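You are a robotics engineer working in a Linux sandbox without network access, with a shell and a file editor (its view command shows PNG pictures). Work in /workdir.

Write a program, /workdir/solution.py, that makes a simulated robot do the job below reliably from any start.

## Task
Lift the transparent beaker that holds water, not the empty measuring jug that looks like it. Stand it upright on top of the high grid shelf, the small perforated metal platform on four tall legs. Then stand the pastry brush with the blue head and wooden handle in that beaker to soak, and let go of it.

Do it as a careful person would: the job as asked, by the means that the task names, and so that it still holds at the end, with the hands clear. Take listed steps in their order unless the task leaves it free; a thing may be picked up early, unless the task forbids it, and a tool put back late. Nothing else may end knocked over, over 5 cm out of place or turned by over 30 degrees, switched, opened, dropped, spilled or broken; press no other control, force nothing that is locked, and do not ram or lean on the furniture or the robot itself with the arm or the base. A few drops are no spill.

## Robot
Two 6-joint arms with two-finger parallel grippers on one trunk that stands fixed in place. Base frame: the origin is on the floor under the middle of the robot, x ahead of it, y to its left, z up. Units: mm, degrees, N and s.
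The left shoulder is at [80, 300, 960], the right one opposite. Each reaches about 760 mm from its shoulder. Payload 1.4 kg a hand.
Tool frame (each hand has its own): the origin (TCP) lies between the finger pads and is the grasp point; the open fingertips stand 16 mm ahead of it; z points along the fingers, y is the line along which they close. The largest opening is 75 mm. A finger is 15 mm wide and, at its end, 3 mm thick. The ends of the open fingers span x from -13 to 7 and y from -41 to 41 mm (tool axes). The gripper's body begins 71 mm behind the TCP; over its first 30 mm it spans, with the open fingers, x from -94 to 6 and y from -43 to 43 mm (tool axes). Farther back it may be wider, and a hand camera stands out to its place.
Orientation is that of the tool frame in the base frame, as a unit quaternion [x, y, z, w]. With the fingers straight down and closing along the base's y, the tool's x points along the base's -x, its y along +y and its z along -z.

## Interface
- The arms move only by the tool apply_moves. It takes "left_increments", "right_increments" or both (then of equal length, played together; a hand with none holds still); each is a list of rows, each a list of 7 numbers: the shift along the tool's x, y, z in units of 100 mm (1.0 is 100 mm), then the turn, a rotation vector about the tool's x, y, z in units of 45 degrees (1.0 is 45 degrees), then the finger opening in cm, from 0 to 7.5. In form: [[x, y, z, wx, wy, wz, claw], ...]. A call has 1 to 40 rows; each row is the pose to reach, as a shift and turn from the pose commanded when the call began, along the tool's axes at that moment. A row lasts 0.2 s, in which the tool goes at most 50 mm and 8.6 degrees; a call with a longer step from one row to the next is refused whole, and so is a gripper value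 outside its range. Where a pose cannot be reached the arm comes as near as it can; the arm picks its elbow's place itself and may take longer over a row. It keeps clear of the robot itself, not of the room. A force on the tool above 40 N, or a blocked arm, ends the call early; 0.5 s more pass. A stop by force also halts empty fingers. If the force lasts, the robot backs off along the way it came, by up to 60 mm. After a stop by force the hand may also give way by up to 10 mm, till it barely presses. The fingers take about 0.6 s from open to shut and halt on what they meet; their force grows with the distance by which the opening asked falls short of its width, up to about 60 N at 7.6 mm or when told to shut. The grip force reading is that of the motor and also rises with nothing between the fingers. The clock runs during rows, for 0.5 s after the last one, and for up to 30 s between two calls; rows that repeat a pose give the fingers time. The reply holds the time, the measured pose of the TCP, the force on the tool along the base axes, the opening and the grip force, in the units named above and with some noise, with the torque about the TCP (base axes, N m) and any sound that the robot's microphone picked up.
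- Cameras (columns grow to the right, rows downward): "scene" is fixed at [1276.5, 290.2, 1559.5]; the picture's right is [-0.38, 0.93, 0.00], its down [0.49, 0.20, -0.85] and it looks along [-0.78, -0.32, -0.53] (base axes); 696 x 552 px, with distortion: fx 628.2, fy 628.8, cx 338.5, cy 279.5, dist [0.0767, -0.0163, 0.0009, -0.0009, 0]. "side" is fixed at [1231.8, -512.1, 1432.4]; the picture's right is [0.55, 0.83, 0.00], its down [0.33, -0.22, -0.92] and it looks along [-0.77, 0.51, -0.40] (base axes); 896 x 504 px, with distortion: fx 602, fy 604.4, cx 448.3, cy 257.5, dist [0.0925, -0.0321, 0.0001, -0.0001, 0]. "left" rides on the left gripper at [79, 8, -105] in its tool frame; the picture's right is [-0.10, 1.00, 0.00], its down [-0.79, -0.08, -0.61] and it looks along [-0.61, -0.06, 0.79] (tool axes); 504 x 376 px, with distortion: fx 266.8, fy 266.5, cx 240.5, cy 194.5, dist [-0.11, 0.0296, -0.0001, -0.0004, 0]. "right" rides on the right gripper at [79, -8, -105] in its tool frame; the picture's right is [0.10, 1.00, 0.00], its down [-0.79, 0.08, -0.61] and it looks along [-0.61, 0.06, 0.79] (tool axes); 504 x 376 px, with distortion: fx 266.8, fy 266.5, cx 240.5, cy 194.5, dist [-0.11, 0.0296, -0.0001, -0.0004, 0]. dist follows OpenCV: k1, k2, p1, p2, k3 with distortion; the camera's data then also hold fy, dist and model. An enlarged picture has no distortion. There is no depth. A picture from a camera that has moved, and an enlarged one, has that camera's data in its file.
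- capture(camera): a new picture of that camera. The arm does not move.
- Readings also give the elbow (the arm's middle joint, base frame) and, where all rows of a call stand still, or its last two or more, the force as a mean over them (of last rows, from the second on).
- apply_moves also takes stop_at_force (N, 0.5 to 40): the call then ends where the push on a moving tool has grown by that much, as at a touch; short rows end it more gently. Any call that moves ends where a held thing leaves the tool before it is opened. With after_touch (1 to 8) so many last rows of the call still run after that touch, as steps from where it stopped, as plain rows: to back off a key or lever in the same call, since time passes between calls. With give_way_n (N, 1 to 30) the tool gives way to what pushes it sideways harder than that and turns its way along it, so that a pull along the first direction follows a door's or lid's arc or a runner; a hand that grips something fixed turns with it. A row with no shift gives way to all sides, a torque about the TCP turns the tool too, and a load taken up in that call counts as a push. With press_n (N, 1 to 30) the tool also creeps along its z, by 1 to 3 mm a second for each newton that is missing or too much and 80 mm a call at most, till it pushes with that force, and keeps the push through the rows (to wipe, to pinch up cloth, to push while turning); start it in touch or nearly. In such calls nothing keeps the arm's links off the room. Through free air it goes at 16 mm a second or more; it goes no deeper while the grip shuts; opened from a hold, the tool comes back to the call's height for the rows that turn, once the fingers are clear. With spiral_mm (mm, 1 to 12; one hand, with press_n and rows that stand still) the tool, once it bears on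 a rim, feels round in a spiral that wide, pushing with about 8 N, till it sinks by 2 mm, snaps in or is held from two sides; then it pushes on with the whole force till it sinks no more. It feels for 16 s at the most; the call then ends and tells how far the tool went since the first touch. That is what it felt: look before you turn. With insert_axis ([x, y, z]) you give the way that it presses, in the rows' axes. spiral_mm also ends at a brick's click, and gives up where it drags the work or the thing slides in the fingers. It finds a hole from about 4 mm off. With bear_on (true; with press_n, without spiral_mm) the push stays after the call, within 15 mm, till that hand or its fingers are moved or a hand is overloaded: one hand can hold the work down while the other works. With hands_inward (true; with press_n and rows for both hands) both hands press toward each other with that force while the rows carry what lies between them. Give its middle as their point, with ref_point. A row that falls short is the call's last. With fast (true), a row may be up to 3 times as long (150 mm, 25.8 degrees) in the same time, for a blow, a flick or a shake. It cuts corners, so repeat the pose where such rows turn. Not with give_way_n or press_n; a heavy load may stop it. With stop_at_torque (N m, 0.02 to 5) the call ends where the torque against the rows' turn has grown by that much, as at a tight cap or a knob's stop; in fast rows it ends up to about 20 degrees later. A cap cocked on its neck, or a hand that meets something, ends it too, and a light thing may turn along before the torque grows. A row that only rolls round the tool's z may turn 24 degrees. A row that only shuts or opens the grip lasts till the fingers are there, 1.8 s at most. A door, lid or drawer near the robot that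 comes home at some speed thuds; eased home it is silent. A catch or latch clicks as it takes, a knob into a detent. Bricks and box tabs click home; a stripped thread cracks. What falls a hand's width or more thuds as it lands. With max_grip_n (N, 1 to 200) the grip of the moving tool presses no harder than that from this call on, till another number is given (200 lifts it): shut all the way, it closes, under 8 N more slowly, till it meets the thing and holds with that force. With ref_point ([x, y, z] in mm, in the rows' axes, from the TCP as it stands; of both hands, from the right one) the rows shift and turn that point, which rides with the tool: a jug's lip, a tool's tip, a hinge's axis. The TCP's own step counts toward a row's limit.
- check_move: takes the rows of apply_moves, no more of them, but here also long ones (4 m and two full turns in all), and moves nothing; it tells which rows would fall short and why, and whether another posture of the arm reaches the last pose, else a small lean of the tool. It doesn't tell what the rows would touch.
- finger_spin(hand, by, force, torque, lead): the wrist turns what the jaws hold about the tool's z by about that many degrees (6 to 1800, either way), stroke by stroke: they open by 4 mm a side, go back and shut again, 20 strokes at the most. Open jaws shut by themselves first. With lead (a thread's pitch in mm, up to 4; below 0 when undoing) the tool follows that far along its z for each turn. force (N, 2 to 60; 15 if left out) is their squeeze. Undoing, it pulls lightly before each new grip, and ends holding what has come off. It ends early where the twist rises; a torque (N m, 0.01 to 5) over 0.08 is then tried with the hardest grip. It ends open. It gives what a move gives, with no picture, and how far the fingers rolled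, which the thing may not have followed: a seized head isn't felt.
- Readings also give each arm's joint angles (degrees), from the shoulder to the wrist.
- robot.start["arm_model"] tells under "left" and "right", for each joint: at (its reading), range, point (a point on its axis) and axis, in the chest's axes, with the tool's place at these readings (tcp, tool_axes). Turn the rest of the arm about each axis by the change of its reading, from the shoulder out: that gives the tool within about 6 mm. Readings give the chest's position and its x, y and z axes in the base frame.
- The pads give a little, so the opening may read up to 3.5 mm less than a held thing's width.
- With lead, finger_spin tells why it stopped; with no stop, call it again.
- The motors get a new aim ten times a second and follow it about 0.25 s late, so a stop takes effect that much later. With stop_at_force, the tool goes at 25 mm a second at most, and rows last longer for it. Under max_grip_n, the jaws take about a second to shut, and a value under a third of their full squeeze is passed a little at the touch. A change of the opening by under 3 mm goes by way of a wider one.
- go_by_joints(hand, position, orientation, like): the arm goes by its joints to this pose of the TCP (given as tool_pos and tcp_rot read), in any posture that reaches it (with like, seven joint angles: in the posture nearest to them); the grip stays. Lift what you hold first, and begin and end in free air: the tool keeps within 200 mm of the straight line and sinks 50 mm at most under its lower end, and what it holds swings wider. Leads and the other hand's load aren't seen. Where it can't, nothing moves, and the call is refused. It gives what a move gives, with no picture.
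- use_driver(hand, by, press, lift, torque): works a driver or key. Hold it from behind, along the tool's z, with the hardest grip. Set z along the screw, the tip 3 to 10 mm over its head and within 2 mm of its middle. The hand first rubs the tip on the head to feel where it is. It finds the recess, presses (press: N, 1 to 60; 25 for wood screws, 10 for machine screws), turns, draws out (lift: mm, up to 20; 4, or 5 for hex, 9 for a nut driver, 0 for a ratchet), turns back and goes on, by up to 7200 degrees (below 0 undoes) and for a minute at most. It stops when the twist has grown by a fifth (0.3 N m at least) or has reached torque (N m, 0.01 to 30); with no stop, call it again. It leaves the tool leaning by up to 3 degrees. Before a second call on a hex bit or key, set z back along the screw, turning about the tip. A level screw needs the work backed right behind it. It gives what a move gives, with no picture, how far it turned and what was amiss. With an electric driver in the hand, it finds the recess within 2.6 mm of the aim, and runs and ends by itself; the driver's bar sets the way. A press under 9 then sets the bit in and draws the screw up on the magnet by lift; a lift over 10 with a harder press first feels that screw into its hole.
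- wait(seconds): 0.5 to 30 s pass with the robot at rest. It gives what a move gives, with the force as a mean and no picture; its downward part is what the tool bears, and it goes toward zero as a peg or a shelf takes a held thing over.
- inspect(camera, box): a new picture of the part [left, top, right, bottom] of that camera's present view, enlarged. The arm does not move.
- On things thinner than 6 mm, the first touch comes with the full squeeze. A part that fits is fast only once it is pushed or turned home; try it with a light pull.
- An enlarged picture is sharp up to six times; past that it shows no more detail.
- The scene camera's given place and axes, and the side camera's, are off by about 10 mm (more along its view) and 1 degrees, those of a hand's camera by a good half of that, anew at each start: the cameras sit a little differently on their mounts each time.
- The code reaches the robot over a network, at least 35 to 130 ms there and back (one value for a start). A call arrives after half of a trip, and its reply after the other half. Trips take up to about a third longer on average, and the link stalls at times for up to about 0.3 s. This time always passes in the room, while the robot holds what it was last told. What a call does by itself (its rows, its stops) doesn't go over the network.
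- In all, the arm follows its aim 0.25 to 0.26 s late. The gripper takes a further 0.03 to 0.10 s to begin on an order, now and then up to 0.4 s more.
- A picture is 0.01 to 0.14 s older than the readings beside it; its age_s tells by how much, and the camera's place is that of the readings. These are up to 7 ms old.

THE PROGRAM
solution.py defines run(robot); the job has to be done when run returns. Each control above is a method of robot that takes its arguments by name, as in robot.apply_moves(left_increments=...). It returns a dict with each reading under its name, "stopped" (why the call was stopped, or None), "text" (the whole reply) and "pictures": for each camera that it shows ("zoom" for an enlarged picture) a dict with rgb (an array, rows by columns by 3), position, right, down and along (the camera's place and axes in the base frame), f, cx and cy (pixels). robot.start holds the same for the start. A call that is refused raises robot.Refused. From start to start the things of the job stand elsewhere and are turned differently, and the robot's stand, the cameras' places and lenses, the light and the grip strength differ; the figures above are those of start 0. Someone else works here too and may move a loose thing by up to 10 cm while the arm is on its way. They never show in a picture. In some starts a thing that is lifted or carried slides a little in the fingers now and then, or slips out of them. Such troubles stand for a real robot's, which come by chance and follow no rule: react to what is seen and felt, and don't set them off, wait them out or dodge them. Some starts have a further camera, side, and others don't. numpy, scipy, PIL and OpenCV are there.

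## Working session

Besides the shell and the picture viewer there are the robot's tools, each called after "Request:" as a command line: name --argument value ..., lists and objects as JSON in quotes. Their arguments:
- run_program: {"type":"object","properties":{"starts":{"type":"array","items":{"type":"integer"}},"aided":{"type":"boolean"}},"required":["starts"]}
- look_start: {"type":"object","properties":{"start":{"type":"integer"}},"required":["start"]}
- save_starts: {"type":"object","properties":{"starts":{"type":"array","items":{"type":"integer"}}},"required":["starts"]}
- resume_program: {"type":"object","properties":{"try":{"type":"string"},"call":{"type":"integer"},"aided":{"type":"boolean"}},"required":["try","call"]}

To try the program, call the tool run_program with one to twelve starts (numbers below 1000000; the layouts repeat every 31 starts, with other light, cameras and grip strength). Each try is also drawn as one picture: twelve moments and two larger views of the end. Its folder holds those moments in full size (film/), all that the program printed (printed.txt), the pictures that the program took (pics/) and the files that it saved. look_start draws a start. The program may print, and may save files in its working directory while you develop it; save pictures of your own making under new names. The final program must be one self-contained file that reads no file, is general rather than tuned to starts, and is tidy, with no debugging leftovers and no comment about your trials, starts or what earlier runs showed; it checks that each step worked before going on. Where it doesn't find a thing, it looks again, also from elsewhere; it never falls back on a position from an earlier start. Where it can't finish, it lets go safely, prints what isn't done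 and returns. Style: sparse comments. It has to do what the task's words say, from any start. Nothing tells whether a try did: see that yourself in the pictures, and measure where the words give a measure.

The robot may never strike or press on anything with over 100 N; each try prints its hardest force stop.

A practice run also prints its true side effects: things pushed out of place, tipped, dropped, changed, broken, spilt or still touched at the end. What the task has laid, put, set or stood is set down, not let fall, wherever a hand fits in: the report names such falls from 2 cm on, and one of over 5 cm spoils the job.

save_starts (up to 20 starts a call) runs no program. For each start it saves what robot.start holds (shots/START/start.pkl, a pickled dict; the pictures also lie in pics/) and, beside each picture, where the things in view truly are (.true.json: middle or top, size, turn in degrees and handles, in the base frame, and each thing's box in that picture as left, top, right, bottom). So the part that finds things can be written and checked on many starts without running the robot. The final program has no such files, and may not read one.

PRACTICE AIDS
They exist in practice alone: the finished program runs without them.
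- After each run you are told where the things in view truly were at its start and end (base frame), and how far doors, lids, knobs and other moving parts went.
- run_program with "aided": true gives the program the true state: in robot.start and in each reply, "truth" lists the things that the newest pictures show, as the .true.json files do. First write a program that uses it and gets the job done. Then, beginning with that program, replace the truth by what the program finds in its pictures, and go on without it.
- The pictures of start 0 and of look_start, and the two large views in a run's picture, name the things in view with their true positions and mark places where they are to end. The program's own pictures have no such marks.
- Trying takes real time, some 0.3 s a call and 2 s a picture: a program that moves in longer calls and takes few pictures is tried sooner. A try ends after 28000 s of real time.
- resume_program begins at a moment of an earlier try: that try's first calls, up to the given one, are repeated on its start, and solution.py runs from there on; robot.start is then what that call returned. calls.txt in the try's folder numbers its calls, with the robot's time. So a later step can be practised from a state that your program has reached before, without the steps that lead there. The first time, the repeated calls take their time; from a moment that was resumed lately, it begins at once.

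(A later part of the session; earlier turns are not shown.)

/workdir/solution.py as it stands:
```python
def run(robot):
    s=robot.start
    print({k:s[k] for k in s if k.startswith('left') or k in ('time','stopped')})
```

View /workdir/tmp/m.png

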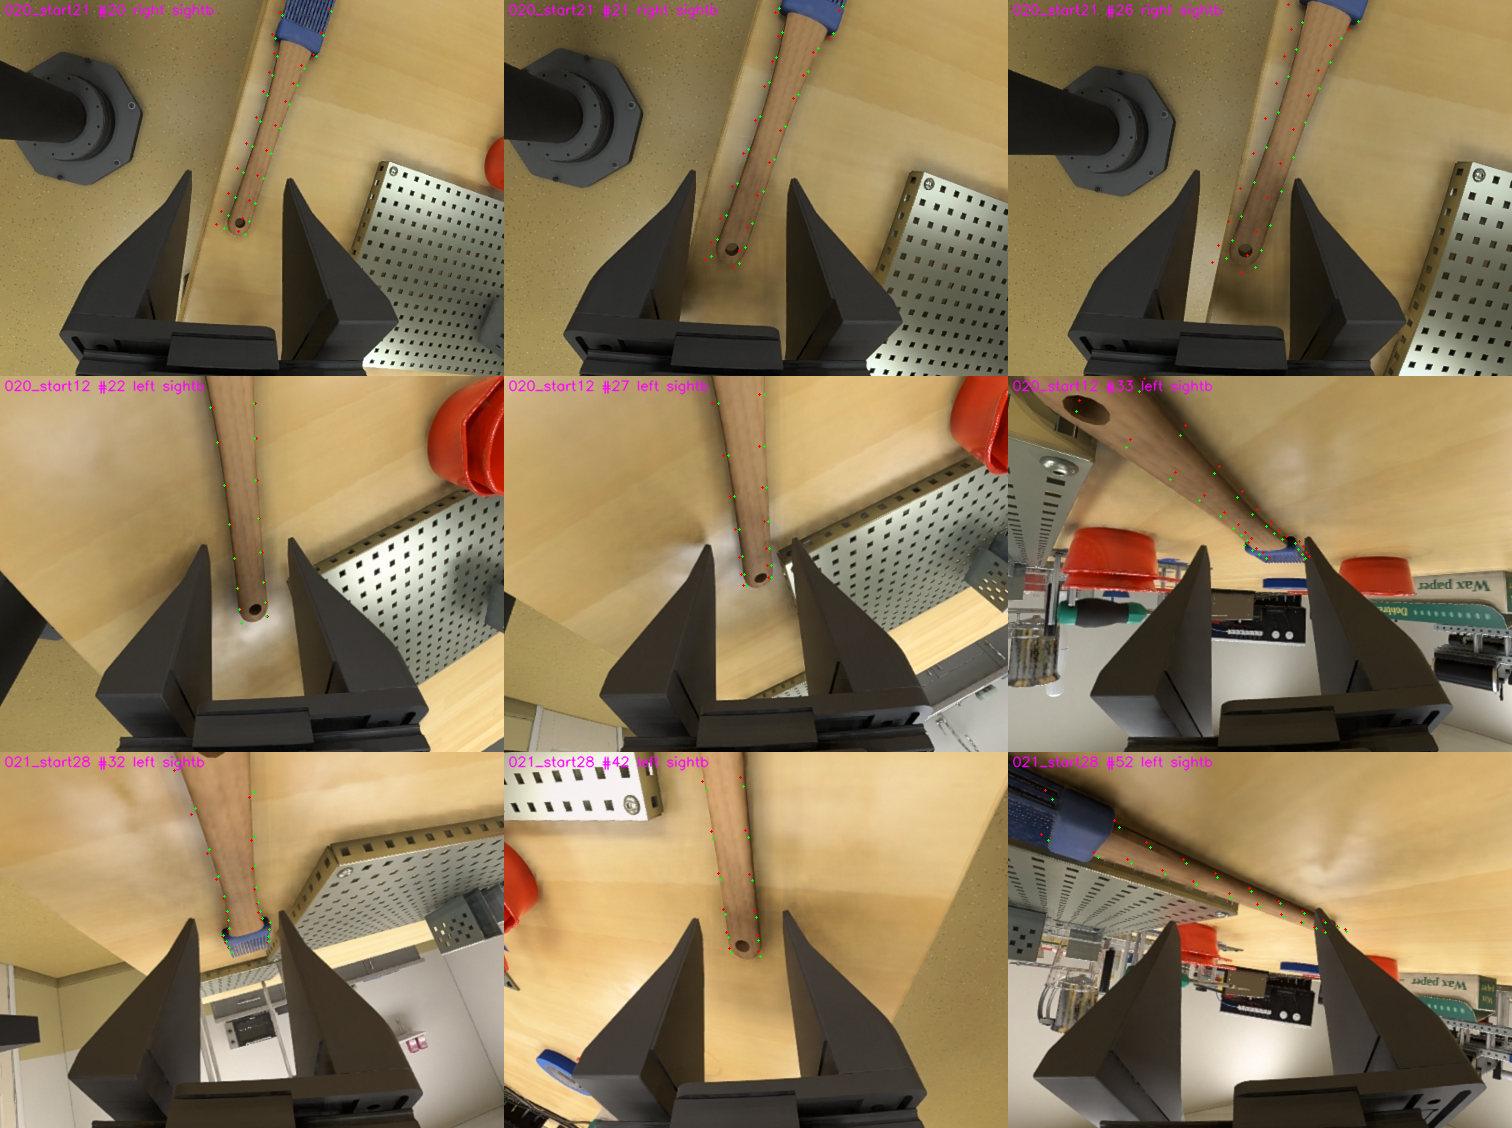

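```bash
cd /workdir && ls src tmp runs | head -120 && wc -l src/*.py && cat build.sh && cat src/a_kin.py src/b_vis.py src/c_body.py
```

```text
runs:
003_start2
004_start2
005_start12
005_start17
005_start2
005_start5
006_start12
007_start12
008_start12
009_start12
009_start17
009_start2
009_start28
009_start5
009_start9
010_start20
011_start20
012_start12
012_start28
012_start3
013_start29
014_start20
014_start29
015_start0
015_start28
015_start3
015_start5
016_start16
016_start18
016_start2
016_start21
016_start26
016_start9
017_start0
017_start2
017_start29
018_start0
018_start18
018_start2
018_start23
018_start29
018_start8
019_start0
019_start19
019_start22
019_start3
020_start12
020_start14
020_start2
020_start20
020_start21
020_start22
020_start28
020_start9
021_start28
022_start28
023_start28

src:
a_kin.py
b_vis.py
c_body.py
d_arm.py
f_scene.py
g_match.py
h_survey.py
k_beaker.py
kin.py
m_brush.py
mv0.py
n_soak.py
vis0.py

tmp:
X.npy
a.png
b.png
b1.py
b2.py
b3.py
b4.py
b5.py
b6.py
b7.py
br1.py
cal1.py
cal10.py
cal11.py
cal12.pkl
cal12.py
cal13.py
cal14.py
cal17.pkl
cal2.pkl
cal2.py
cal3.py
cal4.py
cal5.pkl
cal5.py
cal6.py
cal7.py
cal8.py
cal9.py
cv1.py
data.py
dev_common.py
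fing.py
fing2.py
fing3.py
fing4.py
fing5.py
fingers.npz
fr1.py
fr2.py
g1.py
g2.py
gr1.py
h1.py
keep.py
  156 src/a_kin.py
  190 src/b_vis.py
  128 src/c_body.py
  132 src/d_arm.py
  205 src/f_scene.py
  199 src/g_match.py
   76 src/h_survey.py
  279 src/k_beaker.py
   53 src/kin.py
  164 src/m_brush.py
   29 src/mv0.py
  222 src/n_soak.py
  135 src/vis0.py
 1968 total
#!/bin/bash
# usage: build.sh extra.py ...   (modules + extras -> solution.py)
cd /workdir; cat src/[a-x]_*.py "$@" > solution.py; python3 -m py_compile solution.py
"""Stands the beaker of water on the high grid shelf, then stands the pastry brush in it."""
import copy
from types import SimpleNamespace

import cv2
import numpy as np
from scipy import ndimage
from scipy.optimize import least_squares
from scipy.spatial import cKDTree
from scipy.spatial.distance import cdist
from scipy.spatial.transform import Rotation

UP = np.array([0., 0., 1.])
HANDS = ('left', 'right')


class Trouble(Exception):
    """A step did not work."""


# ---------------------------------------------------------------- geometry

def length(v):
    return np.linalg.norm(v, axis=-1)


def unit(v):
    return np.asarray(v, float) / np.maximum(length(v), 1e-9)[..., None]


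def dot(a, b):
    return (a * b).sum(-1)


def apply(R, v):
    return (R @ np.asarray(v, float)[..., None])[..., 0]


def inverse(R):
    return np.swapaxes(R, -1, -2)


def rotv(v):
    v = np.asarray(v, float)
    return Rotation.from_rotvec(v.reshape(-1, 3)).as_matrix().reshape(v.shape + (3,))


def logm(R):
    return Rotation.from_matrix(R.reshape(-1, 3, 3)).as_rotvec().reshape(R.shape[:-1])


def spin(axis, deg):
    return rotv(np.asarray(axis, float) * np.radians(deg)[..., None])


def angle(a, b):
    return np.degrees(np.arccos(np.clip(dot(unit(a), unit(b)), -1, 1)))


def heading(deg):
    a = np.radians(deg)
    return np.stack([np.cos(a), np.sin(a), 0 * a], -1)


def bearing(v):
    return np.degrees(np.arctan2(v[..., 1], v[..., 0]))


def wrap(value, period=360.):
    return (value + period / 2) % period - period / 2


def combos(*values):
    return [v.ravel().astype(float) for v in np.meshgrid(*values, indexing='ij')]


def tool_rot(yaw, pitch, roll=0.):
    """Fingers point to heading yaw, pitch degrees below level; roll 0 has the camera underneath."""
    yaw, pitch, roll = np.broadcast_arrays(*[np.asarray(v, float) for v in (yaw, pitch, roll)])
    p, r = np.radians(pitch)[..., None], np.radians(roll)[..., None]
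    z, y = heading(yaw) * np.cos(p) - UP * np.sin(p), heading(yaw + 90)
    x = np.cross(y, z) * np.cos(r) + y * np.sin(r)
    return np.stack([x, np.cross(z, x), z], -1)


# ---------------------------------------------------------------- the arms' build

BASE = {'left': np.array([60., 300., 960.]), 'right': np.array([60., -300., 960.])}
UPPER, FORE, BEND, WRIST = 264., 252.2, 13.77, 74.
REACH_OUT = np.array([44., 0., 166.7])
Q_LOW = np.array([-100., -60., 26., -83., -82., -106.])
Q_HIGH = np.array([100., 110., 150., 83., 82., 106.])
LINK_KG = np.array([1.47, .98, .47, .4, .7])


def ik(hand, p, R):
    """Joint angles for a tool pose, and by how much it lies beyond the arm's reach."""
    w = p - R @ REACH_OUT - BASE[hand]
    a = bearing(w)
    e, n, z = heading(a), heading(a + 90), R[..., 2]
    s = (np.arctan2(dot(z, e), z[..., 2]) + np.pi / 2) % (2 * np.pi) - np.pi / 2
    x0 = np.cross(n, e * np.sin(s)[..., None] + UP * np.cos(s)[..., None])
    q5 = np.arcsin(np.clip(dot(z, n), -1, 1))
    q6 = np.arctan2(dot(np.cross(x0, R[..., 0]), z), dot(x0, R[..., 0]))
    r, h = dot(w, e) - 20 - WRIST * np.sin(s), w[..., 2] - WRIST * np.cos(s)
    span = np.hypot(r, h)
    bend = np.arccos(np.clip((span ** 2 - UPPER ** 2 - FORE ** 2) / (2 * UPPER * FORE), -1, 1))
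    q2 = np.arctan2(r, h) - np.arctan2(FORE * np.sin(bend), UPPER + FORE * np.cos(bend))
    q3 = bend + np.radians(BEND)
    return np.degrees(np.stack([np.radians(a), q2, q3, s - q2 - q3, q5, q6], -1)), span - UPPER - FORE


def chain(hand, q):
    q = np.asarray(q, float)
    e, n, t = heading(q[..., 0]), heading(q[..., 0] + 90), np.radians(q)[..., None]

    def way(a):
        return e * np.sin(a) + UP * np.cos(a)

    shoulder = BASE[hand] + 20 * e
    elbow = shoulder + UPPER * way(t[..., 1, :])
    knuckle = elbow + FORE * way(t[..., 1, :] + t[..., 2, :] - np.radians(BEND))
    d = way(t[..., 1, :] + t[..., 2, :] + t[..., 3, :])
    z, x0 = d * np.cos(t[..., 4, :]) + n * np.sin(t[..., 4, :]), np.cross(n, d)
    x = x0 * np.cos(t[..., 5, :]) + np.cross(z, x0) * np.sin(t[..., 5, :])
    R = np.stack([x, np.cross(z, x), z], -1)
    wrist = knuckle + WRIST * d
    return dict(shoulder=shoulder, elbow=elbow, knuckle=knuckle, wrist=wrist, n=n, x0=x0, R=R,
                p=wrist + R @ REACH_OUT)


def fk(hand, q):
    c = chain(hand, q)
    return c['p'], c['R']


def slack(q):
    """Degrees left to the nearest joint limit."""
    return np.minimum(q - Q_LOW, Q_HIGH - q).min(-1)


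def torques(hand, q, kg=0., at=(0., 0., 0.), links=LINK_KG):
    """What the arm's weight and a load at a point of the tool frame put on the joints, in N m."""
    c = chain(hand, q)
    R, wrist = c['R'], c['wrist']
    weights = [(c['shoulder'] + c['elbow']) / 2, (c['elbow'] + c['knuckle']) / 2,
               (c['knuckle'] + wrist) / 2 - 20 * c['x0'], wrist + 10 * R[..., 2], wrist + R @ [3., 0., 80.],
               c['p'] + R @ np.asarray(at, float)]
    masses = np.r_[links, kg]
    joints = [(c['shoulder'], c['n']), (c['elbow'], c['n']), (c['knuckle'], c['n']), (wrist, -c['x0']),
              (wrist, R[..., 2])]
    out = [0 * wrist[..., 0]]
    for j, (origin, axis) in enumerate(joints):
        lever = sum(m * (w - origin) for m, w in zip(masses[j:], weights[j:]))
        out.append(.00981 * (lever[..., 0] * axis[..., 1] - lever[..., 1] * axis[..., 0]))
    return np.stack(out, -1)

# ---------------------------------------------------------------- pictures

PITCH, SHELF_HOLES, SHELF_HALF = 12.7, 12, 76.
SHELF_RISE, PLATE_THICK = 168., 13.


class View:
    """A picture with its camera: R holds right, down and along as columns."""

    def __init__(self, pic):
        self.rgb = np.ascontiguousarray(pic['rgb'])
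        self.p = np.array(pic['position'], float)
        u, _, vt = np.linalg.svd(np.column_stack([pic['right'], pic['down'], pic['along']]))
        self.R = u @ vt
        self.f = np.array([pic['f'], pic.get('fy', pic['f'])], float)
        self.c = np.array([pic['cx'], pic['cy']], float)
        self.dist = np.array(pic.get('dist', np.zeros(5)), float)
        self.size = np.array(self.rgb.shape[1::-1])
        self.gray = cv2.cvtColor(self.rgb, cv2.COLOR_RGB2GRAY).astype(np.float32)

    def pixel(self, d):
        z = np.maximum(d[..., 2], 1e-3)
        x, y = np.clip(d[..., 0] / z, -3, 3), np.clip(d[..., 1] / z, -3, 3)
        k1, k2, p1, p2, _ = self.dist
        r = np.minimum(x * x + y * y, 2.)
        g = 1 + k1 * r + k2 * r * r
        return np.stack([x * g + 2 * p1 * x * y + p2 * (r + 2 * x * x),
                         y * g + p1 * (r + 2 * y * y) + 2 * p2 * x * y], -1) * self.f + self.c

    def project(self, P):
        return self.pixel((np.asarray(P, float) - self.p) @ self.R)

    def normal(self, uv):
        n = (np.asarray(uv, float).reshape(-1, 1, 2) - self.c) / self.f
        return cv2.undistortPointsIter(n, np.eye(3), self.dist, None, None, (3, 20, 1e-6)).reshape(-1, 2)

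    def rays(self, uv):
        n = self.normal(uv)
        return unit(np.c_[n, np.ones(len(n))] @ self.R.T)

    def on_level(self, uv, z):
        d = self.rays(uv)
        return self.p + d * ((z - self.p[2]) / np.minimum(d[:, 2:], -1e-3))

    def holds(self, uv, margin=0):
        return ((uv >= margin) & (uv <= self.size - 1 - margin)).all(-1)


def sample(img, uv):
    flat = np.ascontiguousarray(uv.reshape(-1, 2), np.float32)
    flat = np.resize(flat, (-(-len(flat) // 4096), 4096, 2))
    out = cv2.remap(img, flat, None, cv2.INTER_LINEAR, borderMode=cv2.BORDER_REPLICATE)
    return out.reshape((-1,) + img.shape[2:])[:uv.size // 2].reshape(uv.shape[:-1] + img.shape[2:])


def peak(profile, offsets):
    """Place and height of each row's maximum, between the samples."""
    k = np.clip(profile.argmax(1), 1, len(offsets) - 2)
    a, b, c = (profile[np.arange(len(k)), k + i] for i in (-1, 0, 1))
    shift = np.clip((a - c) / np.minimum(2 * (a - 2 * b + c), -1e-9), -1, 1)
    return offsets[k] + shift * (offsets[1] - offsets[0]), b


def find_holes(view, size, dark):
    img = cv2.GaussianBlur(cv2.resize(view.rgb, None, fx=2, fy=2, interpolation=cv2.INTER_CUBIC), (0, 0), 1)
    if dark:
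        img = cv2.cvtColor(img, cv2.COLOR_RGB2GRAY)
        kernel = cv2.getStructuringElement(cv2.MORPH_ELLIPSE, (size, size))
        ground = cv2.morphologyEx(img, cv2.MORPH_CLOSE, kernel).astype(np.float32)
        d = (ground - img) / (ground + 10) / 2
    else:
        ground = cv2.medianBlur(img, size).astype(np.float32)
        d = length(img - ground) / (length(ground) + 20)
    top = cv2.dilate(d, np.ones((size // 2 | 1, size // 2 | 1)))
    _, _, st, mid = cv2.connectedComponentsWithStats(((d > .06) & (d > .5 * top)).astype(np.uint8))
    ok = (st[:, 4] >= size * size / 60) & (st[:, 4] < size * size) & (st[:, 4] > .3 * st[:, 2] * st[:, 3])
    return (mid[ok] + .5) / 2 - .5


class Grid:
    """A level patch of perforation: its axes and one point of it in the camera's frame."""

    def __init__(self, view, cells, seen, flat):
        A = np.linalg.lstsq(np.c_[cells, np.ones(len(cells))], flat, rcond=None)[0]
        quarter = np.round(np.arctan2(A[0, 1] - A[1, 0], A[0, 0] + A[1, 1]) / (np.pi / 2))
        cells = np.round(cells @ spin(UP, 90 * quarter)[:2, :2].T).astype(int)
        cells -= cells.min(0)
        n = SHELF_HOLES
        count = np.zeros(cells.max(0) + 2 * n + 1)
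        count[tuple((cells + n).T)] = 1
        count = ndimage.uniform_filter(count, n, mode='constant') * n * n
        second, best = np.sort(count.ravel())[-2:]
        self.whole = best > 100 and best - second > 3.5 and best > .88 * len(cells)
        if self.whole:
            cells = cells - (np.array(np.unravel_index(count.argmax(), count.shape)) - n - .5)
            keep = np.abs(cells).max(1) < n / 2
            cells, seen, flat = cells[keep], seen[keep], flat[keep]
        else:
            cells = cells - np.round(cells.mean(0))
        self.points = X = np.c_[cells * PITCH, np.zeros(len(cells))]
        height = PITCH / np.sqrt(abs(np.linalg.det(A[:2])))

        def misfit(v):
            d = (X + v[3:]) @ (rotv(v[:3]) @ view.R)
            return ((d[:, :2] / d[:, 2:] - seen) * view.f).ravel()

        fit = least_squares(misfit, np.r_[0, 0, 0, (flat * height - X[:, :2]).mean(0), -height],
                            loss='cauchy', f_scale=.3, x_scale=[.01] * 3 + [3] * 3)
        self.axes = (rotv(fit.x[:3]) @ view.R).T
        self.spot = self.axes @ fit.x[3:]
        self.rms = np.sqrt(np.mean(fit.fun ** 2))
        self.doubt = np.degrees(np.sqrt(np.diag(np.linalg.pinv(fit.jac.T @ fit.jac))[:3])) * self.rms


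def find_grids(view, size=17, dark=True, least=45):
    uv = find_holes(view, size, dark)
    if len(uv) >= least:
        uv = uv[view.rays(uv)[:, 2] < -.12]
    if len(uv) < least:
        return []
    d, seen = view.rays(uv), view.normal(uv)
    flat = d[:, :2] / -d[:, 2:]
    tree, used, grids = cKDTree(flat), np.zeros(len(uv), bool), []
    seed = np.array([(i, j) for i in (-1, 0, 1) for j in (-1, 0, 1)], float)
    near = tree.query(flat, 7)[1]
    for i in np.argsort(d[:, 2]):
        if used[i]:
            continue
        steps = flat[near[i, 1:]] - flat[i]
        a, across = steps[0], steps[0, ::-1] * [-1, 1]
        b = steps[np.argmin(length(steps - across))]
        miss, members = tree.query(flat[i] + seed @ np.array([a, b]))
        if length(b - across) > .6 * length(a) or miss.max() > .22 * length(a) or used[members].any():
            continue
        cells = seed
        for _ in range(14):
            H = cv2.findHomography(seen[members], cells)[0]
            if H is None:
                break
            exact = cv2.perspectiveTransform(seen[None], H)[0]
            whole = np.round(exact)
            fits = (length(exact - whole) < .14) & ~used
            fits[fits] = cKDTree(cells).query(whole[fits], p=np.inf)[0] <= 2
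            grew = fits.sum() > len(members)
            if fits.sum() >= 9:
                cells, members = whole[fits], np.flatnonzero(fits)
            if not grew:
                break
        inner = cKDTree(cells).query_ball_point(cells, 1.5, return_length=True) >= 4
        cells, members = cells[inner], members[inner]
        if len(members) >= least:
            used[members] = True
            grids.append(Grid(view, cells, seen[members], flat[members]))
    return grids


# Outline of the fully open left gripper in its tool frame; the right one is its mirror image.
FINGER_OUT = np.array([[6, 41.3, 10], [6, 42.7, 2], [6, 44.2, -6], [6, 46.2, -14], [6, 49.5, -22],
                       [6, 52.9, -30], [6, 56.3, -38]])
FINGER_IN = np.array([[-10, 38.3, 13], [-16, 38.7, 8], [-22, 38.9, 2], [-28, 39.4, -4], [-34, 39.9, -10],
                      [-42, 40.5, -19]])


def fit_mount(view, hand):
    """How far a hand's camera, placed in the tool frame, sits off, from where it sees the open fingers."""
    def both(one, slide):
        return np.r_[one, one * [1, -1, 1], slide] * [1, 1 if hand == 'left' else -1, 1]

    P = both(np.r_[FINGER_OUT, FINGER_IN, [[6, 39.5, 15.6]]], [[6, y, -63.8] for y in (24, 18, 12)])
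    out = both(np.r_[[[0, 1, 0]] * 7, [[0, -1, 0]] * 6, [[.79, 0, .61]]], [[0, 0, 1]] * 3)
    along = unit(both(np.r_[np.gradient(FINGER_OUT, axis=0), np.gradient(FINGER_IN, axis=0), [[0, 1, 0]]],
                      [[0, 1, 0]] * 3))
    warm = np.sqrt(np.maximum(view.rgb.astype(np.float32) @ np.float32([.6, .6, -.7]), 1))
    uv = view.project(P)
    n = unit(view.project(P + .1 * along) - uv)[:, ::-1] * [1, -1]
    n *= np.sign(dot(n, view.project(P + .1 * out) - uv))[:, None]
    shifts = np.mgrid[-13:13.1:1, -13:13.1:1, -27:27.1:2].reshape(3, -1).T @ view.R.T
    uv, soft = view.project(P - shifts[:, None]), cv2.GaussianBlur(warm, (0, 0), 1.2)
    x = shifts[np.tanh((sample(soft, uv + 2 * n) - sample(soft, uv - 2 * n)) / 1.5).sum(1).argmax()]
    soft = cv2.GaussianBlur(warm, (0, 0), .8)
    for reach in (5, 4, 3):
        t, uv = np.arange(-reach, reach + .1, .5), view.project(P - x)
        line = uv[:, None] + n[:, None] * t[:, None]
        d, height = peak(sample(soft, line + .7 * n[:, None]) - sample(soft, line - .7 * n[:, None]), t)
        fit = least_squares(lambda x: (dot(view.project(P - x) - uv, n) - d) * (height > .15), x,
                            loss='cauchy', f_scale=reach / 4)
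        x = fit.x
    return x, np.mean((np.abs(fit.fun) < 1.5) & (height > .15))


# ---------------------------------------------------------------- clearances

# Balls (x, y, z, radius) in the tool frame; a finger's y counts from its pad.
FINGER_BALLS = np.array([[2, 2, 12, 4], [-9, 2, 12, 4], [1, 3, -2, 5], [-20, 3, -2, 5], [0, 6, -20, 7],
                         [-19, 6, -22, 8], [-38, 5, -21, 6], [-3, 11, -42, 11], [-30, 11, -44, 12],
                         [-58, 9, -43, 10], [-6, 15, -66, 15], [-34, 15, -66, 15], [-60, 12, -62, 12],
                         [-84, 12, -60, 12]], float)
PALM_BALLS = np.array([[-8, 30, -80, 16], [-8, -30, -80, 16], [-8, 0, -80, 16], [-80, 30, -80, 16],
                       [-80, -30, -80, 16], [-44, 32, -80, 16], [-44, -32, -80, 16], [-85, 0, -95, 21],
                       [-44, 0, -100, 32], [-44, 0, -135, 32], [-44, 0, -167, 34], [5, 3, -118, 10],
                       [30, 3, -117, 10], [55, 3, -116, 10], [87, 7, -115, 21]], float)
FINGERS = 2 * len(FINGER_BALLS)
TOOL_BALLS = FINGERS + len(PALM_BALLS)
ARM_BALLS = TOOL_BALLS + 10


def tool_balls(hand, opening):
    finger = FINGER_BALLS + [0, opening / 2, 0, 0]
    return np.r_[finger, finger * [1, -1, 1, 1], PALM_BALLS * [1, 1 if hand == 'left' else -1, 1, 1]]


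def balls(hand, q, opening, held=None):
    """Centres and radii of balls that fill the fingers, the palm, the arm and what it holds, in this order."""
    c, tool = chain(hand, q), tool_balls(hand, opening)
    rest = [(c['wrist'] - 68 * c['x0'], 42), ((c['wrist'] + c['knuckle']) / 2 - 25 * c['x0'], 40), (c['knuckle'], 47)]
    back = c['elbow'] - c['knuckle']
    hump = 55 * np.cross(c['n'], unit(back))
    rest += [(c['knuckle'] + t * (back + hump), 40) for t in (.2, .38, .56, .74)]
    rest += [(c['elbow'] + .3 * hump, 72)] + [(c['elbow'] + t * (c['shoulder'] - c['elbow']), 45) for t in (.3, .55)]
    load = np.c_[held.at(held.BALLS[:, :3]), held.BALLS[:, 3]] if held else np.zeros((0, 4))
    p, turn = c['p'][..., None, :], inverse(c['R'])
    centres = [p + tool[:, :3] @ turn, np.stack([centre for centre, _ in rest], -2), p + load[:, :3] @ turn]
    return np.concatenate(centres, -2), np.r_[tool[:, 3], [r for _, r in rest], load[:, 3]]


def from_box(P, low, high):
    d = np.maximum(np.asarray(low) - P, P - np.asarray(high))
    return length(np.maximum(d, 0)) + np.minimum(d.max(-1), 0)


def from_post(P, foot, radius, top):
    side, above = length(P[..., :2] - foot[:2]) - radius, P[..., 2] - top
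    return np.hypot(np.maximum(side, 0), np.maximum(above, 0)) + np.minimum(np.maximum(side, above), 0)


def from_rod(P, a, b, radius):
    a, way = np.asarray(a, float), np.subtract(b, a)
    return length(P - a - np.clip(dot(P - a, way) / dot(way, way), 0, 1)[..., None] * way) - radius


def ring(radius, height, turns):
    return heading(turns) * radius + UP * height


class Thing:
    """A rigid thing with its own frame."""

    def __init__(self, p, R):
        self.p, self.R = np.array(p, float), np.array(R, float)

    def at(self, local):
        return self.p + np.asarray(local, float) @ self.R.T

    def away(self, P):
        return self.distance((P - self.p) @ self.R)

    def rated(self, rate):
        return rate(self.p[None], self.R[None])[0]

    def carried(self, p, R):
        return type(self)(p + R @ self.p, R @ self.R)

    def seen_from(self, p, R):
        return type(self)((self.p - p) @ R, R.T @ self.R)


class Beaker(Thing):
    """Origin in the middle of the foot, z up, x towards the spout."""
    HEIGHT, FOOT, RIM, HANDLE, ROD = 110., 43., 55., 86.5, 8.5
    KG, MIDDLE = .35, (-5., 0., 35.)
    MARKS = np.r_[ring(60, 110, np.arange(0, 360, 60)), [[0, 0, 0], [-90, 0, 20], [-90, 0, 110]]]
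    BALLS = np.r_[np.c_[ring(33, 11, np.arange(0, 360, 30)), np.full(12, 11)],
                  np.c_[ring(43, 96, np.arange(0, 360, 30)), np.full(12, 14)],
                  [[0, 0, 55, 49], [62, 0, 101, 10], [-86.5, 0, 27, 9], [-86.5, 0, 60, 9], [-86.5, 0, 99, 11]]]

    @classmethod
    def wall(cls, height):
        return cls.FOOT + (cls.RIM - cls.FOOT) * np.clip(height / cls.HEIGHT, 0, 1)

    @classmethod
    def from_wall(cls, P):
        over = np.maximum(P[..., 2] - cls.HEIGHT + 2, 0)
        return np.hypot(length(P[..., :2]) - cls.wall(P[..., 2]), over) - 2

    @classmethod
    def from_bridge(cls, P):
        return np.minimum(from_box(P, [-98, -10.5, 104], [-55, 10.5, 109]), from_rod(P, [-55, 0, 94], [-74, 0, 104], 5))

    @classmethod
    def from_spout(cls, P):
        return from_rod(P, [44, 0, 92], [62, 0, 102], 10)

    @classmethod
    def from_handle(cls, P):
        return from_rod(P, [-cls.HANDLE, 0, 24], [-cls.HANDLE, 0, 100], cls.ROD)

    @classmethod
    def distance(cls, P):
        return np.min([cls.from_wall(P), cls.from_bridge(P), cls.from_spout(P), cls.from_handle(P)], 0)


class Brush(Thing):
    """Origin at the bristles' tip, x along the handle, z out of the flat side."""
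    LONG, HEAD, WIDE, THICK = 206., 58., 35., 11.
    KG, MIDDLE = .03, (80., 0., 0.)
    MARKS = np.array([[0, -20, 0], [0, 20, 0], [58, -20, 0], [58, 20, 0], [110, 0, 0], [160, 0, 0], [210, 0, 0]], float)
    BALLS = np.array([[x, y, 0, 6] for x in (6, 29, 52) for y in (-12, 12)]
                     + [[x, 0, 0, 7] for x in range(70, 200, 16)], float)

    @classmethod
    def width(cls, x):
        return np.interp(x, [58, 85, 120, 160, 195], [25, 20, 16, 16, 17.5])

    @classmethod
    def distance(cls, P):
        return np.minimum(from_box(P, [0, -17.5, -5.5], [cls.HEAD, 17.5, 5.5]),
                          from_box(P, [cls.HEAD, -10, -4.5], [cls.LONG, 10, 4.5]))
```

```bash
cd /workdir && cat src/d_arm.py src/f_scene.py
```

```text
# ---------------------------------------------------------------- one arm

# What the readings leave out: joint offsets, base shift, base tilt, camera shift, camera turn, joint softness.
USUAL = np.array([.15, -.3, .3, 0, 0, 0, 1.3, -1.6, -2, 0, -.9, 0, 0, 1, -.1, -.3, 0, .85, .9, .7, 1.35])
SPREAD = np.array([.45, .5, .4, 3.3, 2, 2.8, 2.5, 3.2, 1.6, .3, .5, .8, .5, .7, .45, .3, .4, .25, .25, .25, .5])
REST = np.array([0., 26.6, 93.2, 60., 0., 0.])
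SAG = np.array([0., .06, .06, .35, .35, .35])  # degrees per N m that the readings do not show
GIVE = np.array([0., .66, .66, 3.8, 3.8, 3.8])  # degrees per N m of load that they do show
DRAG = np.array([.22, .68, .38, .38, .28, .28])  # degrees by which friction holds a joint back
NO_LOAD = (0., (0., 0., 0.))


class Arm:
    """Moves one arm. Poses and angles are the true ones, unless they are called read."""

    def __init__(self, robot, hand):
        self.robot, self.hand, self.errors = robot, hand, USUAL.copy()
        self.claw, self.held, self.trim, self.known = 75., None, np.zeros(6), False
        self.take(robot.start)
        self.aim = self.want = self.read
        self.way = np.zeros(6)
        p, R = fk(hand, self.read)
        self.lens = View(robot.start['pictures'][hand])
        self.lens.p, self.lens.R = (self.lens.p - p) @ R, R.T @ self.lens.R
        self.lens.p = self.lens.p + fit_mount(self.lens, hand)[0]

    def take(self, reply):
        R = Rotation.from_quat(reply[self.hand + '_tcp_rot']).as_matrix()
        self.read = ik(self.hand, np.array(reply[self.hand + '_tool_pos'], float), R)[0]
        self.opening, self.force = reply[self.hand + '_opening'], np.array(reply[self.hand + '_force'], float)
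        self.stopped = reply.get('stopped')

    def load(self):
        return (self.held.KG, self.held.at(self.held.MIDDLE)) if self.held else NO_LOAD

    def stand(self, x):
        slip = fk(self.hand, REST + np.r_[0, 0, 0, x[3:6]])[0] - fk(self.hand, REST)[0]
        return BASE[self.hand] + x[6:9] - slip, rotv(np.radians([x[9], x[10], 0]))

    def bend(self, q, x, load):
        return x[:6] + SAG * torques(self.hand, q, *load) * np.r_[1, x[17:21], 1]

    def true(self, read, x, load):
        p, R = fk(self.hand, read + self.bend(read, x, load))
        origin, tilt = self.stand(x)
        return origin + (p - BASE[self.hand]) @ tilt.T, tilt @ R

    def camera(self, p, R, x):
        return p + R @ (self.lens.p + x[11:14]), R @ rotv(np.radians(x[14:17])) @ self.lens.R

    def as_read(self, p, R):
        origin, tilt = self.stand(self.errors)
        q = ik(self.hand, BASE[self.hand] + (p - origin) @ tilt, tilt.T @ R)[0]
        return q - self.bend(q, self.errors, self.load())

    def pose(self):
        return self.true(self.read, self.errors, self.load())

    def joints(self):
        return ik(self.hand, *self.pose())[0]

    def solve(self, p, R):
        """Joint angles for a pose, and the degrees that they keep from the limits."""
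        q = ik(self.hand, p, R)[0]
        return q, np.minimum(slack(q), slack(self.as_read(p, R)))

    def send(self, aims, **options):
        (p0, R0), (p, R) = fk(self.hand, self.aim), fk(self.hand, aims)
        rows = np.c_[(p - p0) @ R0 / 100, logm(R0.T @ R) / (np.pi / 4), np.full(len(aims), self.claw / 10)]
        try:
            self.take(self.robot.apply_moves(**{self.hand + '_increments': rows.tolist()}, **options))
        except self.robot.Refused as refusal:
            raise Trouble(f'a move of the {self.hand} arm was refused: {refusal}') from None
        self.aim = aims[-1]
        if self.stopped:
            self.aim = self.want = self.read
            self.trim, self.way = np.zeros(6), np.zeros(6)
            raise Trouble(f'the {self.hand} arm was stopped: {self.stopped}')

    def lead(self, read):
        """How far ahead of a posture the motors must aim to hold it."""
        return self.trim + DRAG * self.way - GIVE * torques(self.hand, read, *self.load(), 0 * LINK_KG)

    def play(self, reads):
        aims, extra = [], self.aim - self.want - self.lead(self.want)
        for k, read in enumerate(reads):
            self.way = np.clip(self.way + np.clip((read - self.want) / .08, -1, 1), -1, 1)
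            self.want = read
            aims.append(read + self.lead(read) + extra * max(0, 1 - (k + 1) / min(6, len(reads) - 2)))
        self.send(np.array(aims))

    def follow(self, p, R, speed=1.):
        """Goes smoothly through closely spaced poses, the first of which is about the present one."""
        read = self.as_read(p, R)
        read += (self.want - read[0]) * np.linspace(1, 0, len(read))[:, None]
        lag = np.abs(np.diff(ik(self.hand, p, R)[0] - read, axis=0)).max(1)
        p, R = fk(self.hand, read)
        times = np.max([np.abs(np.diff(read, axis=0)).max(1) / 20, length(np.diff(p, axis=0)) / 100, lag / 3,
                        np.degrees(length(logm(inverse(R[:-1]) @ R[1:]))) / 17], 0) / speed + 1e-4
        clock = np.r_[0, np.cumsum(times)]
        parts = int(clock[-1] / 4.7) + 1
        for k in range(parts):
            u = np.linspace(0, 1, int(7.5 * clock[-1] / parts) + 3)[1:]
            u = np.r_[u, [1] * (3 if k == parts - 1 else 0)]
            when = (k + u * u * (3 - 2 * u)) * clock[-1] / parts
            self.play(np.stack([np.interp(when, clock, joint) for joint in read.T], 1))

    def line(self, p, R, speed=.5):
        self.follow(*between(*self.pose(), p, R), speed)

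    def settle(self, p, R, within=1.):
        """Takes out the error at which the soft joints come to rest."""
        for _ in range(5):
            now, turned = self.pose()
            if length(now - p) < within and np.degrees(length(logm(turned.T @ R))) < .6 * within:
                break
            self.want = self.as_read(p, R)
            short = self.want - self.read
            self.way = np.clip(self.way + short / .15, -1, 1)
            self.trim = np.clip(self.trim + .8 * short, -3, 3)
            self.play(np.array([self.want] * 5))

    def grip(self, opening, force=200.):
        self.claw = opening
        self.send(np.array([self.aim] * 7), max_grip_n=force)


def between(p0, R0, p1, R1, count=30):
    t = np.linspace(0, 1, count)[:, None]
    return p0 + t * (p1 - p0), R0 @ rotv(t * logm(R0.T @ R1))


# ---------------------------------------------------------------- the room, as far as it has been seen

class Scene:
    def __init__(self, robot):
        self.robot, self.rng = robot, np.random.default_rng(0)
        self.arms = [Arm(robot, hand) for hand in HANDS]
        self.views = []
        self.shelf = self.plate = self.beaker = self.brush = None
        self.been_high = False  # whether the beaker may have got onto the shelf

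    def other(self, arm):
        return self.arms[arm is self.arms[0]]

    def table(self):
        return self.shelf.p[2] - SHELF_RISE - PLATE_THICK

    def look(self, arm):
        reply = self.robot.wait(seconds=1.5 if arm.read[2] < 50 else .5)
        for either in self.arms:
            either.take(reply)
        view = View(self.robot.capture(camera=arm.hand)['pictures'][arm.hand])
        view.arm, view.read, view.load, view.opening = arm, arm.read, arm.load(), arm.opening
        view.grids = [grid for grid in find_grids(view) if grid.rms < .35]
        prepare(view, arm.hand, arm.lens)
        self.views.append(view)
        self.place_views()
        if view.grids:
            self.calibrate()
        return view

    def place_views(self):
        for view in self.views:
            arm = view.arm
            view.p, view.R = arm.camera(*arm.true(view.read, arm.errors, view.load), arm.errors)

    def calibrate(self):
        """Fits the shelf's place and both arms' errors to all the perforation seen so far."""
        seen = [(view, grid, view.p + view.R @ grid.spot) for view in self.views for grid in view.grids]
        if self.shelf is None:
            lowest = min(spot[2] for _, _, spot in seen)
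            tops = [Thing(spot, spin(UP, bearing(view.R @ grid.axes[:, 0]))) for view, grid, spot in seen
                    if grid.whole and abs(spot[2] - lowest - SHELF_RISE) < 40]
            if not tops:
                return
            self.shelf = tops[0]
        marks = {arm: [] for arm in self.arms}
        for view, grid, spot in seen:
            drop = SHELF_RISE * (spot[2] < self.shelf.p[2] - SHELF_RISE / 2)
            if abs(spot[2] + drop - self.shelf.p[2]) < 70 and not view.load[0]:
                centred = grid.whole and length((spot - self.shelf.p)[:2]) < 90
                weight = 1 / np.r_[np.hypot(.12, 3 * grid.doubt), 1, 1, 1] * [1, 1, 1, centred, centred, 1]
                marks[view.arm].append((view.read, grid.spot, grid.axes, drop * UP,
                                        weight * np.interp(view.read[2], [28, 45], [.25, 1])))
                view.arm.known |= centred
        marks = {arm: [np.array(column) for column in zip(*rows)] for arm, rows in marks.items() if rows}
        n = len(USUAL)
        start = np.r_[self.arms[0].errors, self.arms[1].errors, self.shelf.p, bearing(self.shelf.R[:, 0])]
        usual, spread = np.r_[USUAL, USUAL, start[-4:]], np.r_[SPREAD, SPREAD, 100, 100, 100, 30]

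        def misfit(x):
            out = []
            for arm, (read, spots, axes, drops, weights) in marks.items():
                errors = x[n * self.arms.index(arm):][:n]
                p, R = arm.camera(*arm.true(read, errors, NO_LOAD), errors)
                axes = R @ axes
                out.append(weights * np.c_[np.degrees(axes[:, :2, 2]), wrap(bearing(axes[..., 0]) - x[-1], 90),
                                           p + apply(R, spots) + drops - x[-4:-1]])
            return np.r_[np.concatenate(out).ravel(), (x - usual) / spread]

        x = least_squares(misfit, start, x_scale=spread, loss='soft_l1', f_scale=2.5, ftol=1e-4, max_nfev=30).x
        self.arms[0].errors, self.arms[1].errors = x[:n], x[n:2 * n]
        self.shelf = Thing(x[-4:-1], spin(UP, x[-1]))
        self.place_views()
        holes = np.concatenate([view.p + (grid.spot + grid.points @ grid.axes.T) @ view.R.T for view, grid, _ in seen])
        holes = (holes - self.shelf.p) @ self.shelf.R
        off = np.abs(holes[:, :2]).max(1)
        holes = holes[(np.abs(holes[:, 2] + SHELF_RISE) < 8) & (off > SHELF_HALF + 15) & (off < 450)]
        if len(holes):
            low, high = np.percentile(holes[:, :2], [1, 99], axis=0)
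            self.plate = np.r_[low - 7, -999], np.r_[high + 7, -SHELF_RISE]

    def from_fixtures(self, P):
        if self.shelf is None:
            return from_box(P, [470, -2000, 0], [2000, 2000, 1080])
        local = (P - self.shelf.p) @ self.shelf.R
        d = np.minimum(from_box(local, [-SHELF_HALF, -SHELF_HALF, -999], [SHELF_HALF, SHELF_HALF, 0]),
                       P[..., 2] - self.table())
        return d if self.plate is None else np.minimum(d, from_box(local, *self.plate))

    def from_things(self, P, but=None):
        """Distance to the beaker and the brush, or to where they might be while their places aren't known."""
        d, held = np.full(P.shape[:-1], np.inf), [type(arm.held) for arm in self.arms]
        for thing, kind, tall in ((self.beaker, Beaker, Beaker.HEIGHT + PLATE_THICK), (self.brush, Brush, Brush.THICK)):
            if thing is not None and thing is not but:
                d = np.minimum(d, thing.away(P))
            elif thing is None and kind not in held and self.shelf is not None:
                d = np.minimum(d, P[..., 2] - self.table() - tall)
                if kind is Beaker and self.been_high:
                    d = np.minimum(d, from_post(P, self.shelf.p, 110, self.shelf.p[2] + Beaker.HEIGHT))
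        return d

    def from_arm(self, P, arm):
        centres, radii = balls(arm.hand, arm.joints(), arm.opening, arm.held)
        return (cdist(P.reshape(-1, 3), centres) - radii).min(1).reshape(P.shape[:-1])

    def gaps(self, arm, q, opening, held=None, but=None, alone=False):
        """The clearance of each ball of the arm and of what it holds."""
        P, radii = balls(arm.hand, q, opening, held)
        d = np.minimum(self.from_fixtures(P), self.from_things(P, but))
        d[..., :TOOL_BALLS] = np.minimum(d[..., :TOOL_BALLS], P[..., :TOOL_BALLS, 0] - 170)
        return (d if alone else np.minimum(d, self.from_arm(P, self.other(arm)))) - radii

    def route(self, start, goal, spread, gaps, margins):
        """Waypoints from start to goal that keep their distance, or gain it near the ends."""
        ends = np.array([start, goal])
        at_ends = gaps(ends)

        def clear(a, b, count):
            path = a[..., None, :] + np.linspace(0, 1, count)[:, None] * (b - a)[..., None, :]
            ramp = at_ends - 2 + .4 * margin * length((path[..., None, :] - ends) / spread)
            return (gaps(path) >= np.minimum(margin, ramp.min(-1))).all(-1)

        def shortened(way):
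            way = np.concatenate([np.linspace(a, b, 4)[:-1] for a, b in zip(way, way[1:])] + [way[-1:]])
            kept = [0]
            while kept[-1] < len(way) - 1:
                free = np.flatnonzero(clear(way[kept[-1]], way[kept[-1] + 1:], 36))
                kept.append(kept[-1] + 1 + free.max(initial=0))
            return way[kept]

        for margin in margins:
            if clear(start, goal, 48):
                return ends
            trees = [[start]], [[goal]]
            for k in range(24):
                mine, theirs = trees[k % 2], trees[1 - k % 2]
                tips, far = (np.array([branch[-1] for branch in tree]) for tree in (mine, theirs))
                aims = start + self.rng.uniform(-.2, 1.2, (40, 1)) * (goal - start)
                aims += self.rng.normal(size=aims.shape) * spread * self.rng.uniform(.2, 1.3, (40, 1))
                near = cdist(aims / spread, tips / spread).argmin(1)
                steps = aims - tips[near]
                aims = tips[near] + steps / np.maximum(length(steps / spread) / self.rng.uniform(.3, 1.3, 40), 1)[:, None]
                grown = [mine[j] + [aim] for j, aim, ok in zip(near, aims, clear(tips[near], aims, 8)) if ok]
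                if not grown:
                    continue
                mine += grown
                tips = np.array([branch[-1] for branch in grown])
                near = cdist(tips / spread, far / spread).argmin(1)
                ways = [np.array(grown[j] + theirs[near[j]][::-1])[::1 - 2 * (k % 2)]
                        for j in np.flatnonzero(clear(tips, far[near], 28))]
                if ways:
                    way = min(ways, key=lambda way: length(np.diff(way, axis=0) / spread).sum())
                    return shortened(shortened(way)[::-1])[::-1]
        return None

    def travel(self, arm, goal, speed=1.):
        def gaps(q):
            return np.minimum(self.gaps(arm, q, arm.opening, arm.held).min(-1), 50 + 20 * slack(q))

        way = self.route(arm.joints(), goal, np.array([25., 30, 30, 35, 35, 45]), gaps, (45, 25, 10))
        if way is None:
            raise Trouble(f'no free way for the {arm.hand} arm')
        arm.trim = np.zeros(6)
        for a, b in zip(way, way[1:]):
            arm.follow(*fk(arm.hand, np.linspace(a, b, 60)), speed)

    def view_from(self, arm, targets, far=(190, 340), steep=(30, 85), earlier=()):
        """Looks at the targets with shut fingers, from a place and posture unlike those of earlier views."""
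        middle = targets.mean(0)
        q = self.rng.uniform([-40, -20, 45, -70, -70, -100], [40, 70, 125, 72, 70, 100], (80000, 6))
        q[:, 0] += bearing(middle - BASE[arm.hand])
        p, R = fk(arm.hand, q)
        eye = p + R @ arm.lens.p
        span, rise = length(eye - middle), 90 - angle(eye - middle, UP)
        ok = (span > far[0]) & (span < far[1]) & (rise > steep[0]) & (rise < steep[1])
        q, p, R, eye = q[ok], p[ok], R[ok], eye[ok]
        uv = arm.lens.pixel((targets - eye[:, None]) @ (R @ arm.lens.R))
        over_fingers = 175 + 1.1 * np.abs(uv[..., 0] - 245) - uv[..., 1]
        shown = np.clip(np.minimum(np.minimum(uv, arm.lens.size - uv).min(-1), over_fingers) / 30, 0, 1).mean(1)
        ok = (shown > .6) & (arm.solve(p, R)[1] > 3)
        q, eye, shown = q[ok], eye[ok], shown[ok]
        if not len(q):
            return None
        lines = targets + (eye[:, None] - targets) * np.linspace(.15, .9, 8)[:, None, None, None]
        blocked = self.from_arm(lines, self.other(arm)) < 8
        if self.shelf is not None:
            blocked |= self.from_fixtures(lines) < 0
        size = length(unit(targets - eye[:, None]).std(1))
        score = 10 * (shown - blocked.any(0).mean(-1)) + 6 * size - length(q - arm.joints()) / 200
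        if earlier:
            score += np.minimum(np.min([angle(eye - middle, view.p - middle) for view in earlier], 0), 50) / 30
            score += np.minimum(np.min([length(q - view.read) for view in earlier], 0), 90) / 80
        score[self.gaps(arm, q, 0., arm.held).min(-1) < (28 if arm.known else 40)] = -np.inf
        for k in np.argsort(-score)[:4]:
            if score[k] > -np.inf:
                if arm.claw and not arm.held:
                    arm.grip(0.)
                try:
                    self.travel(arm, q[k])
                    return self.look(arm)
                except Trouble as trouble:
                    print(trouble)
        return None
```

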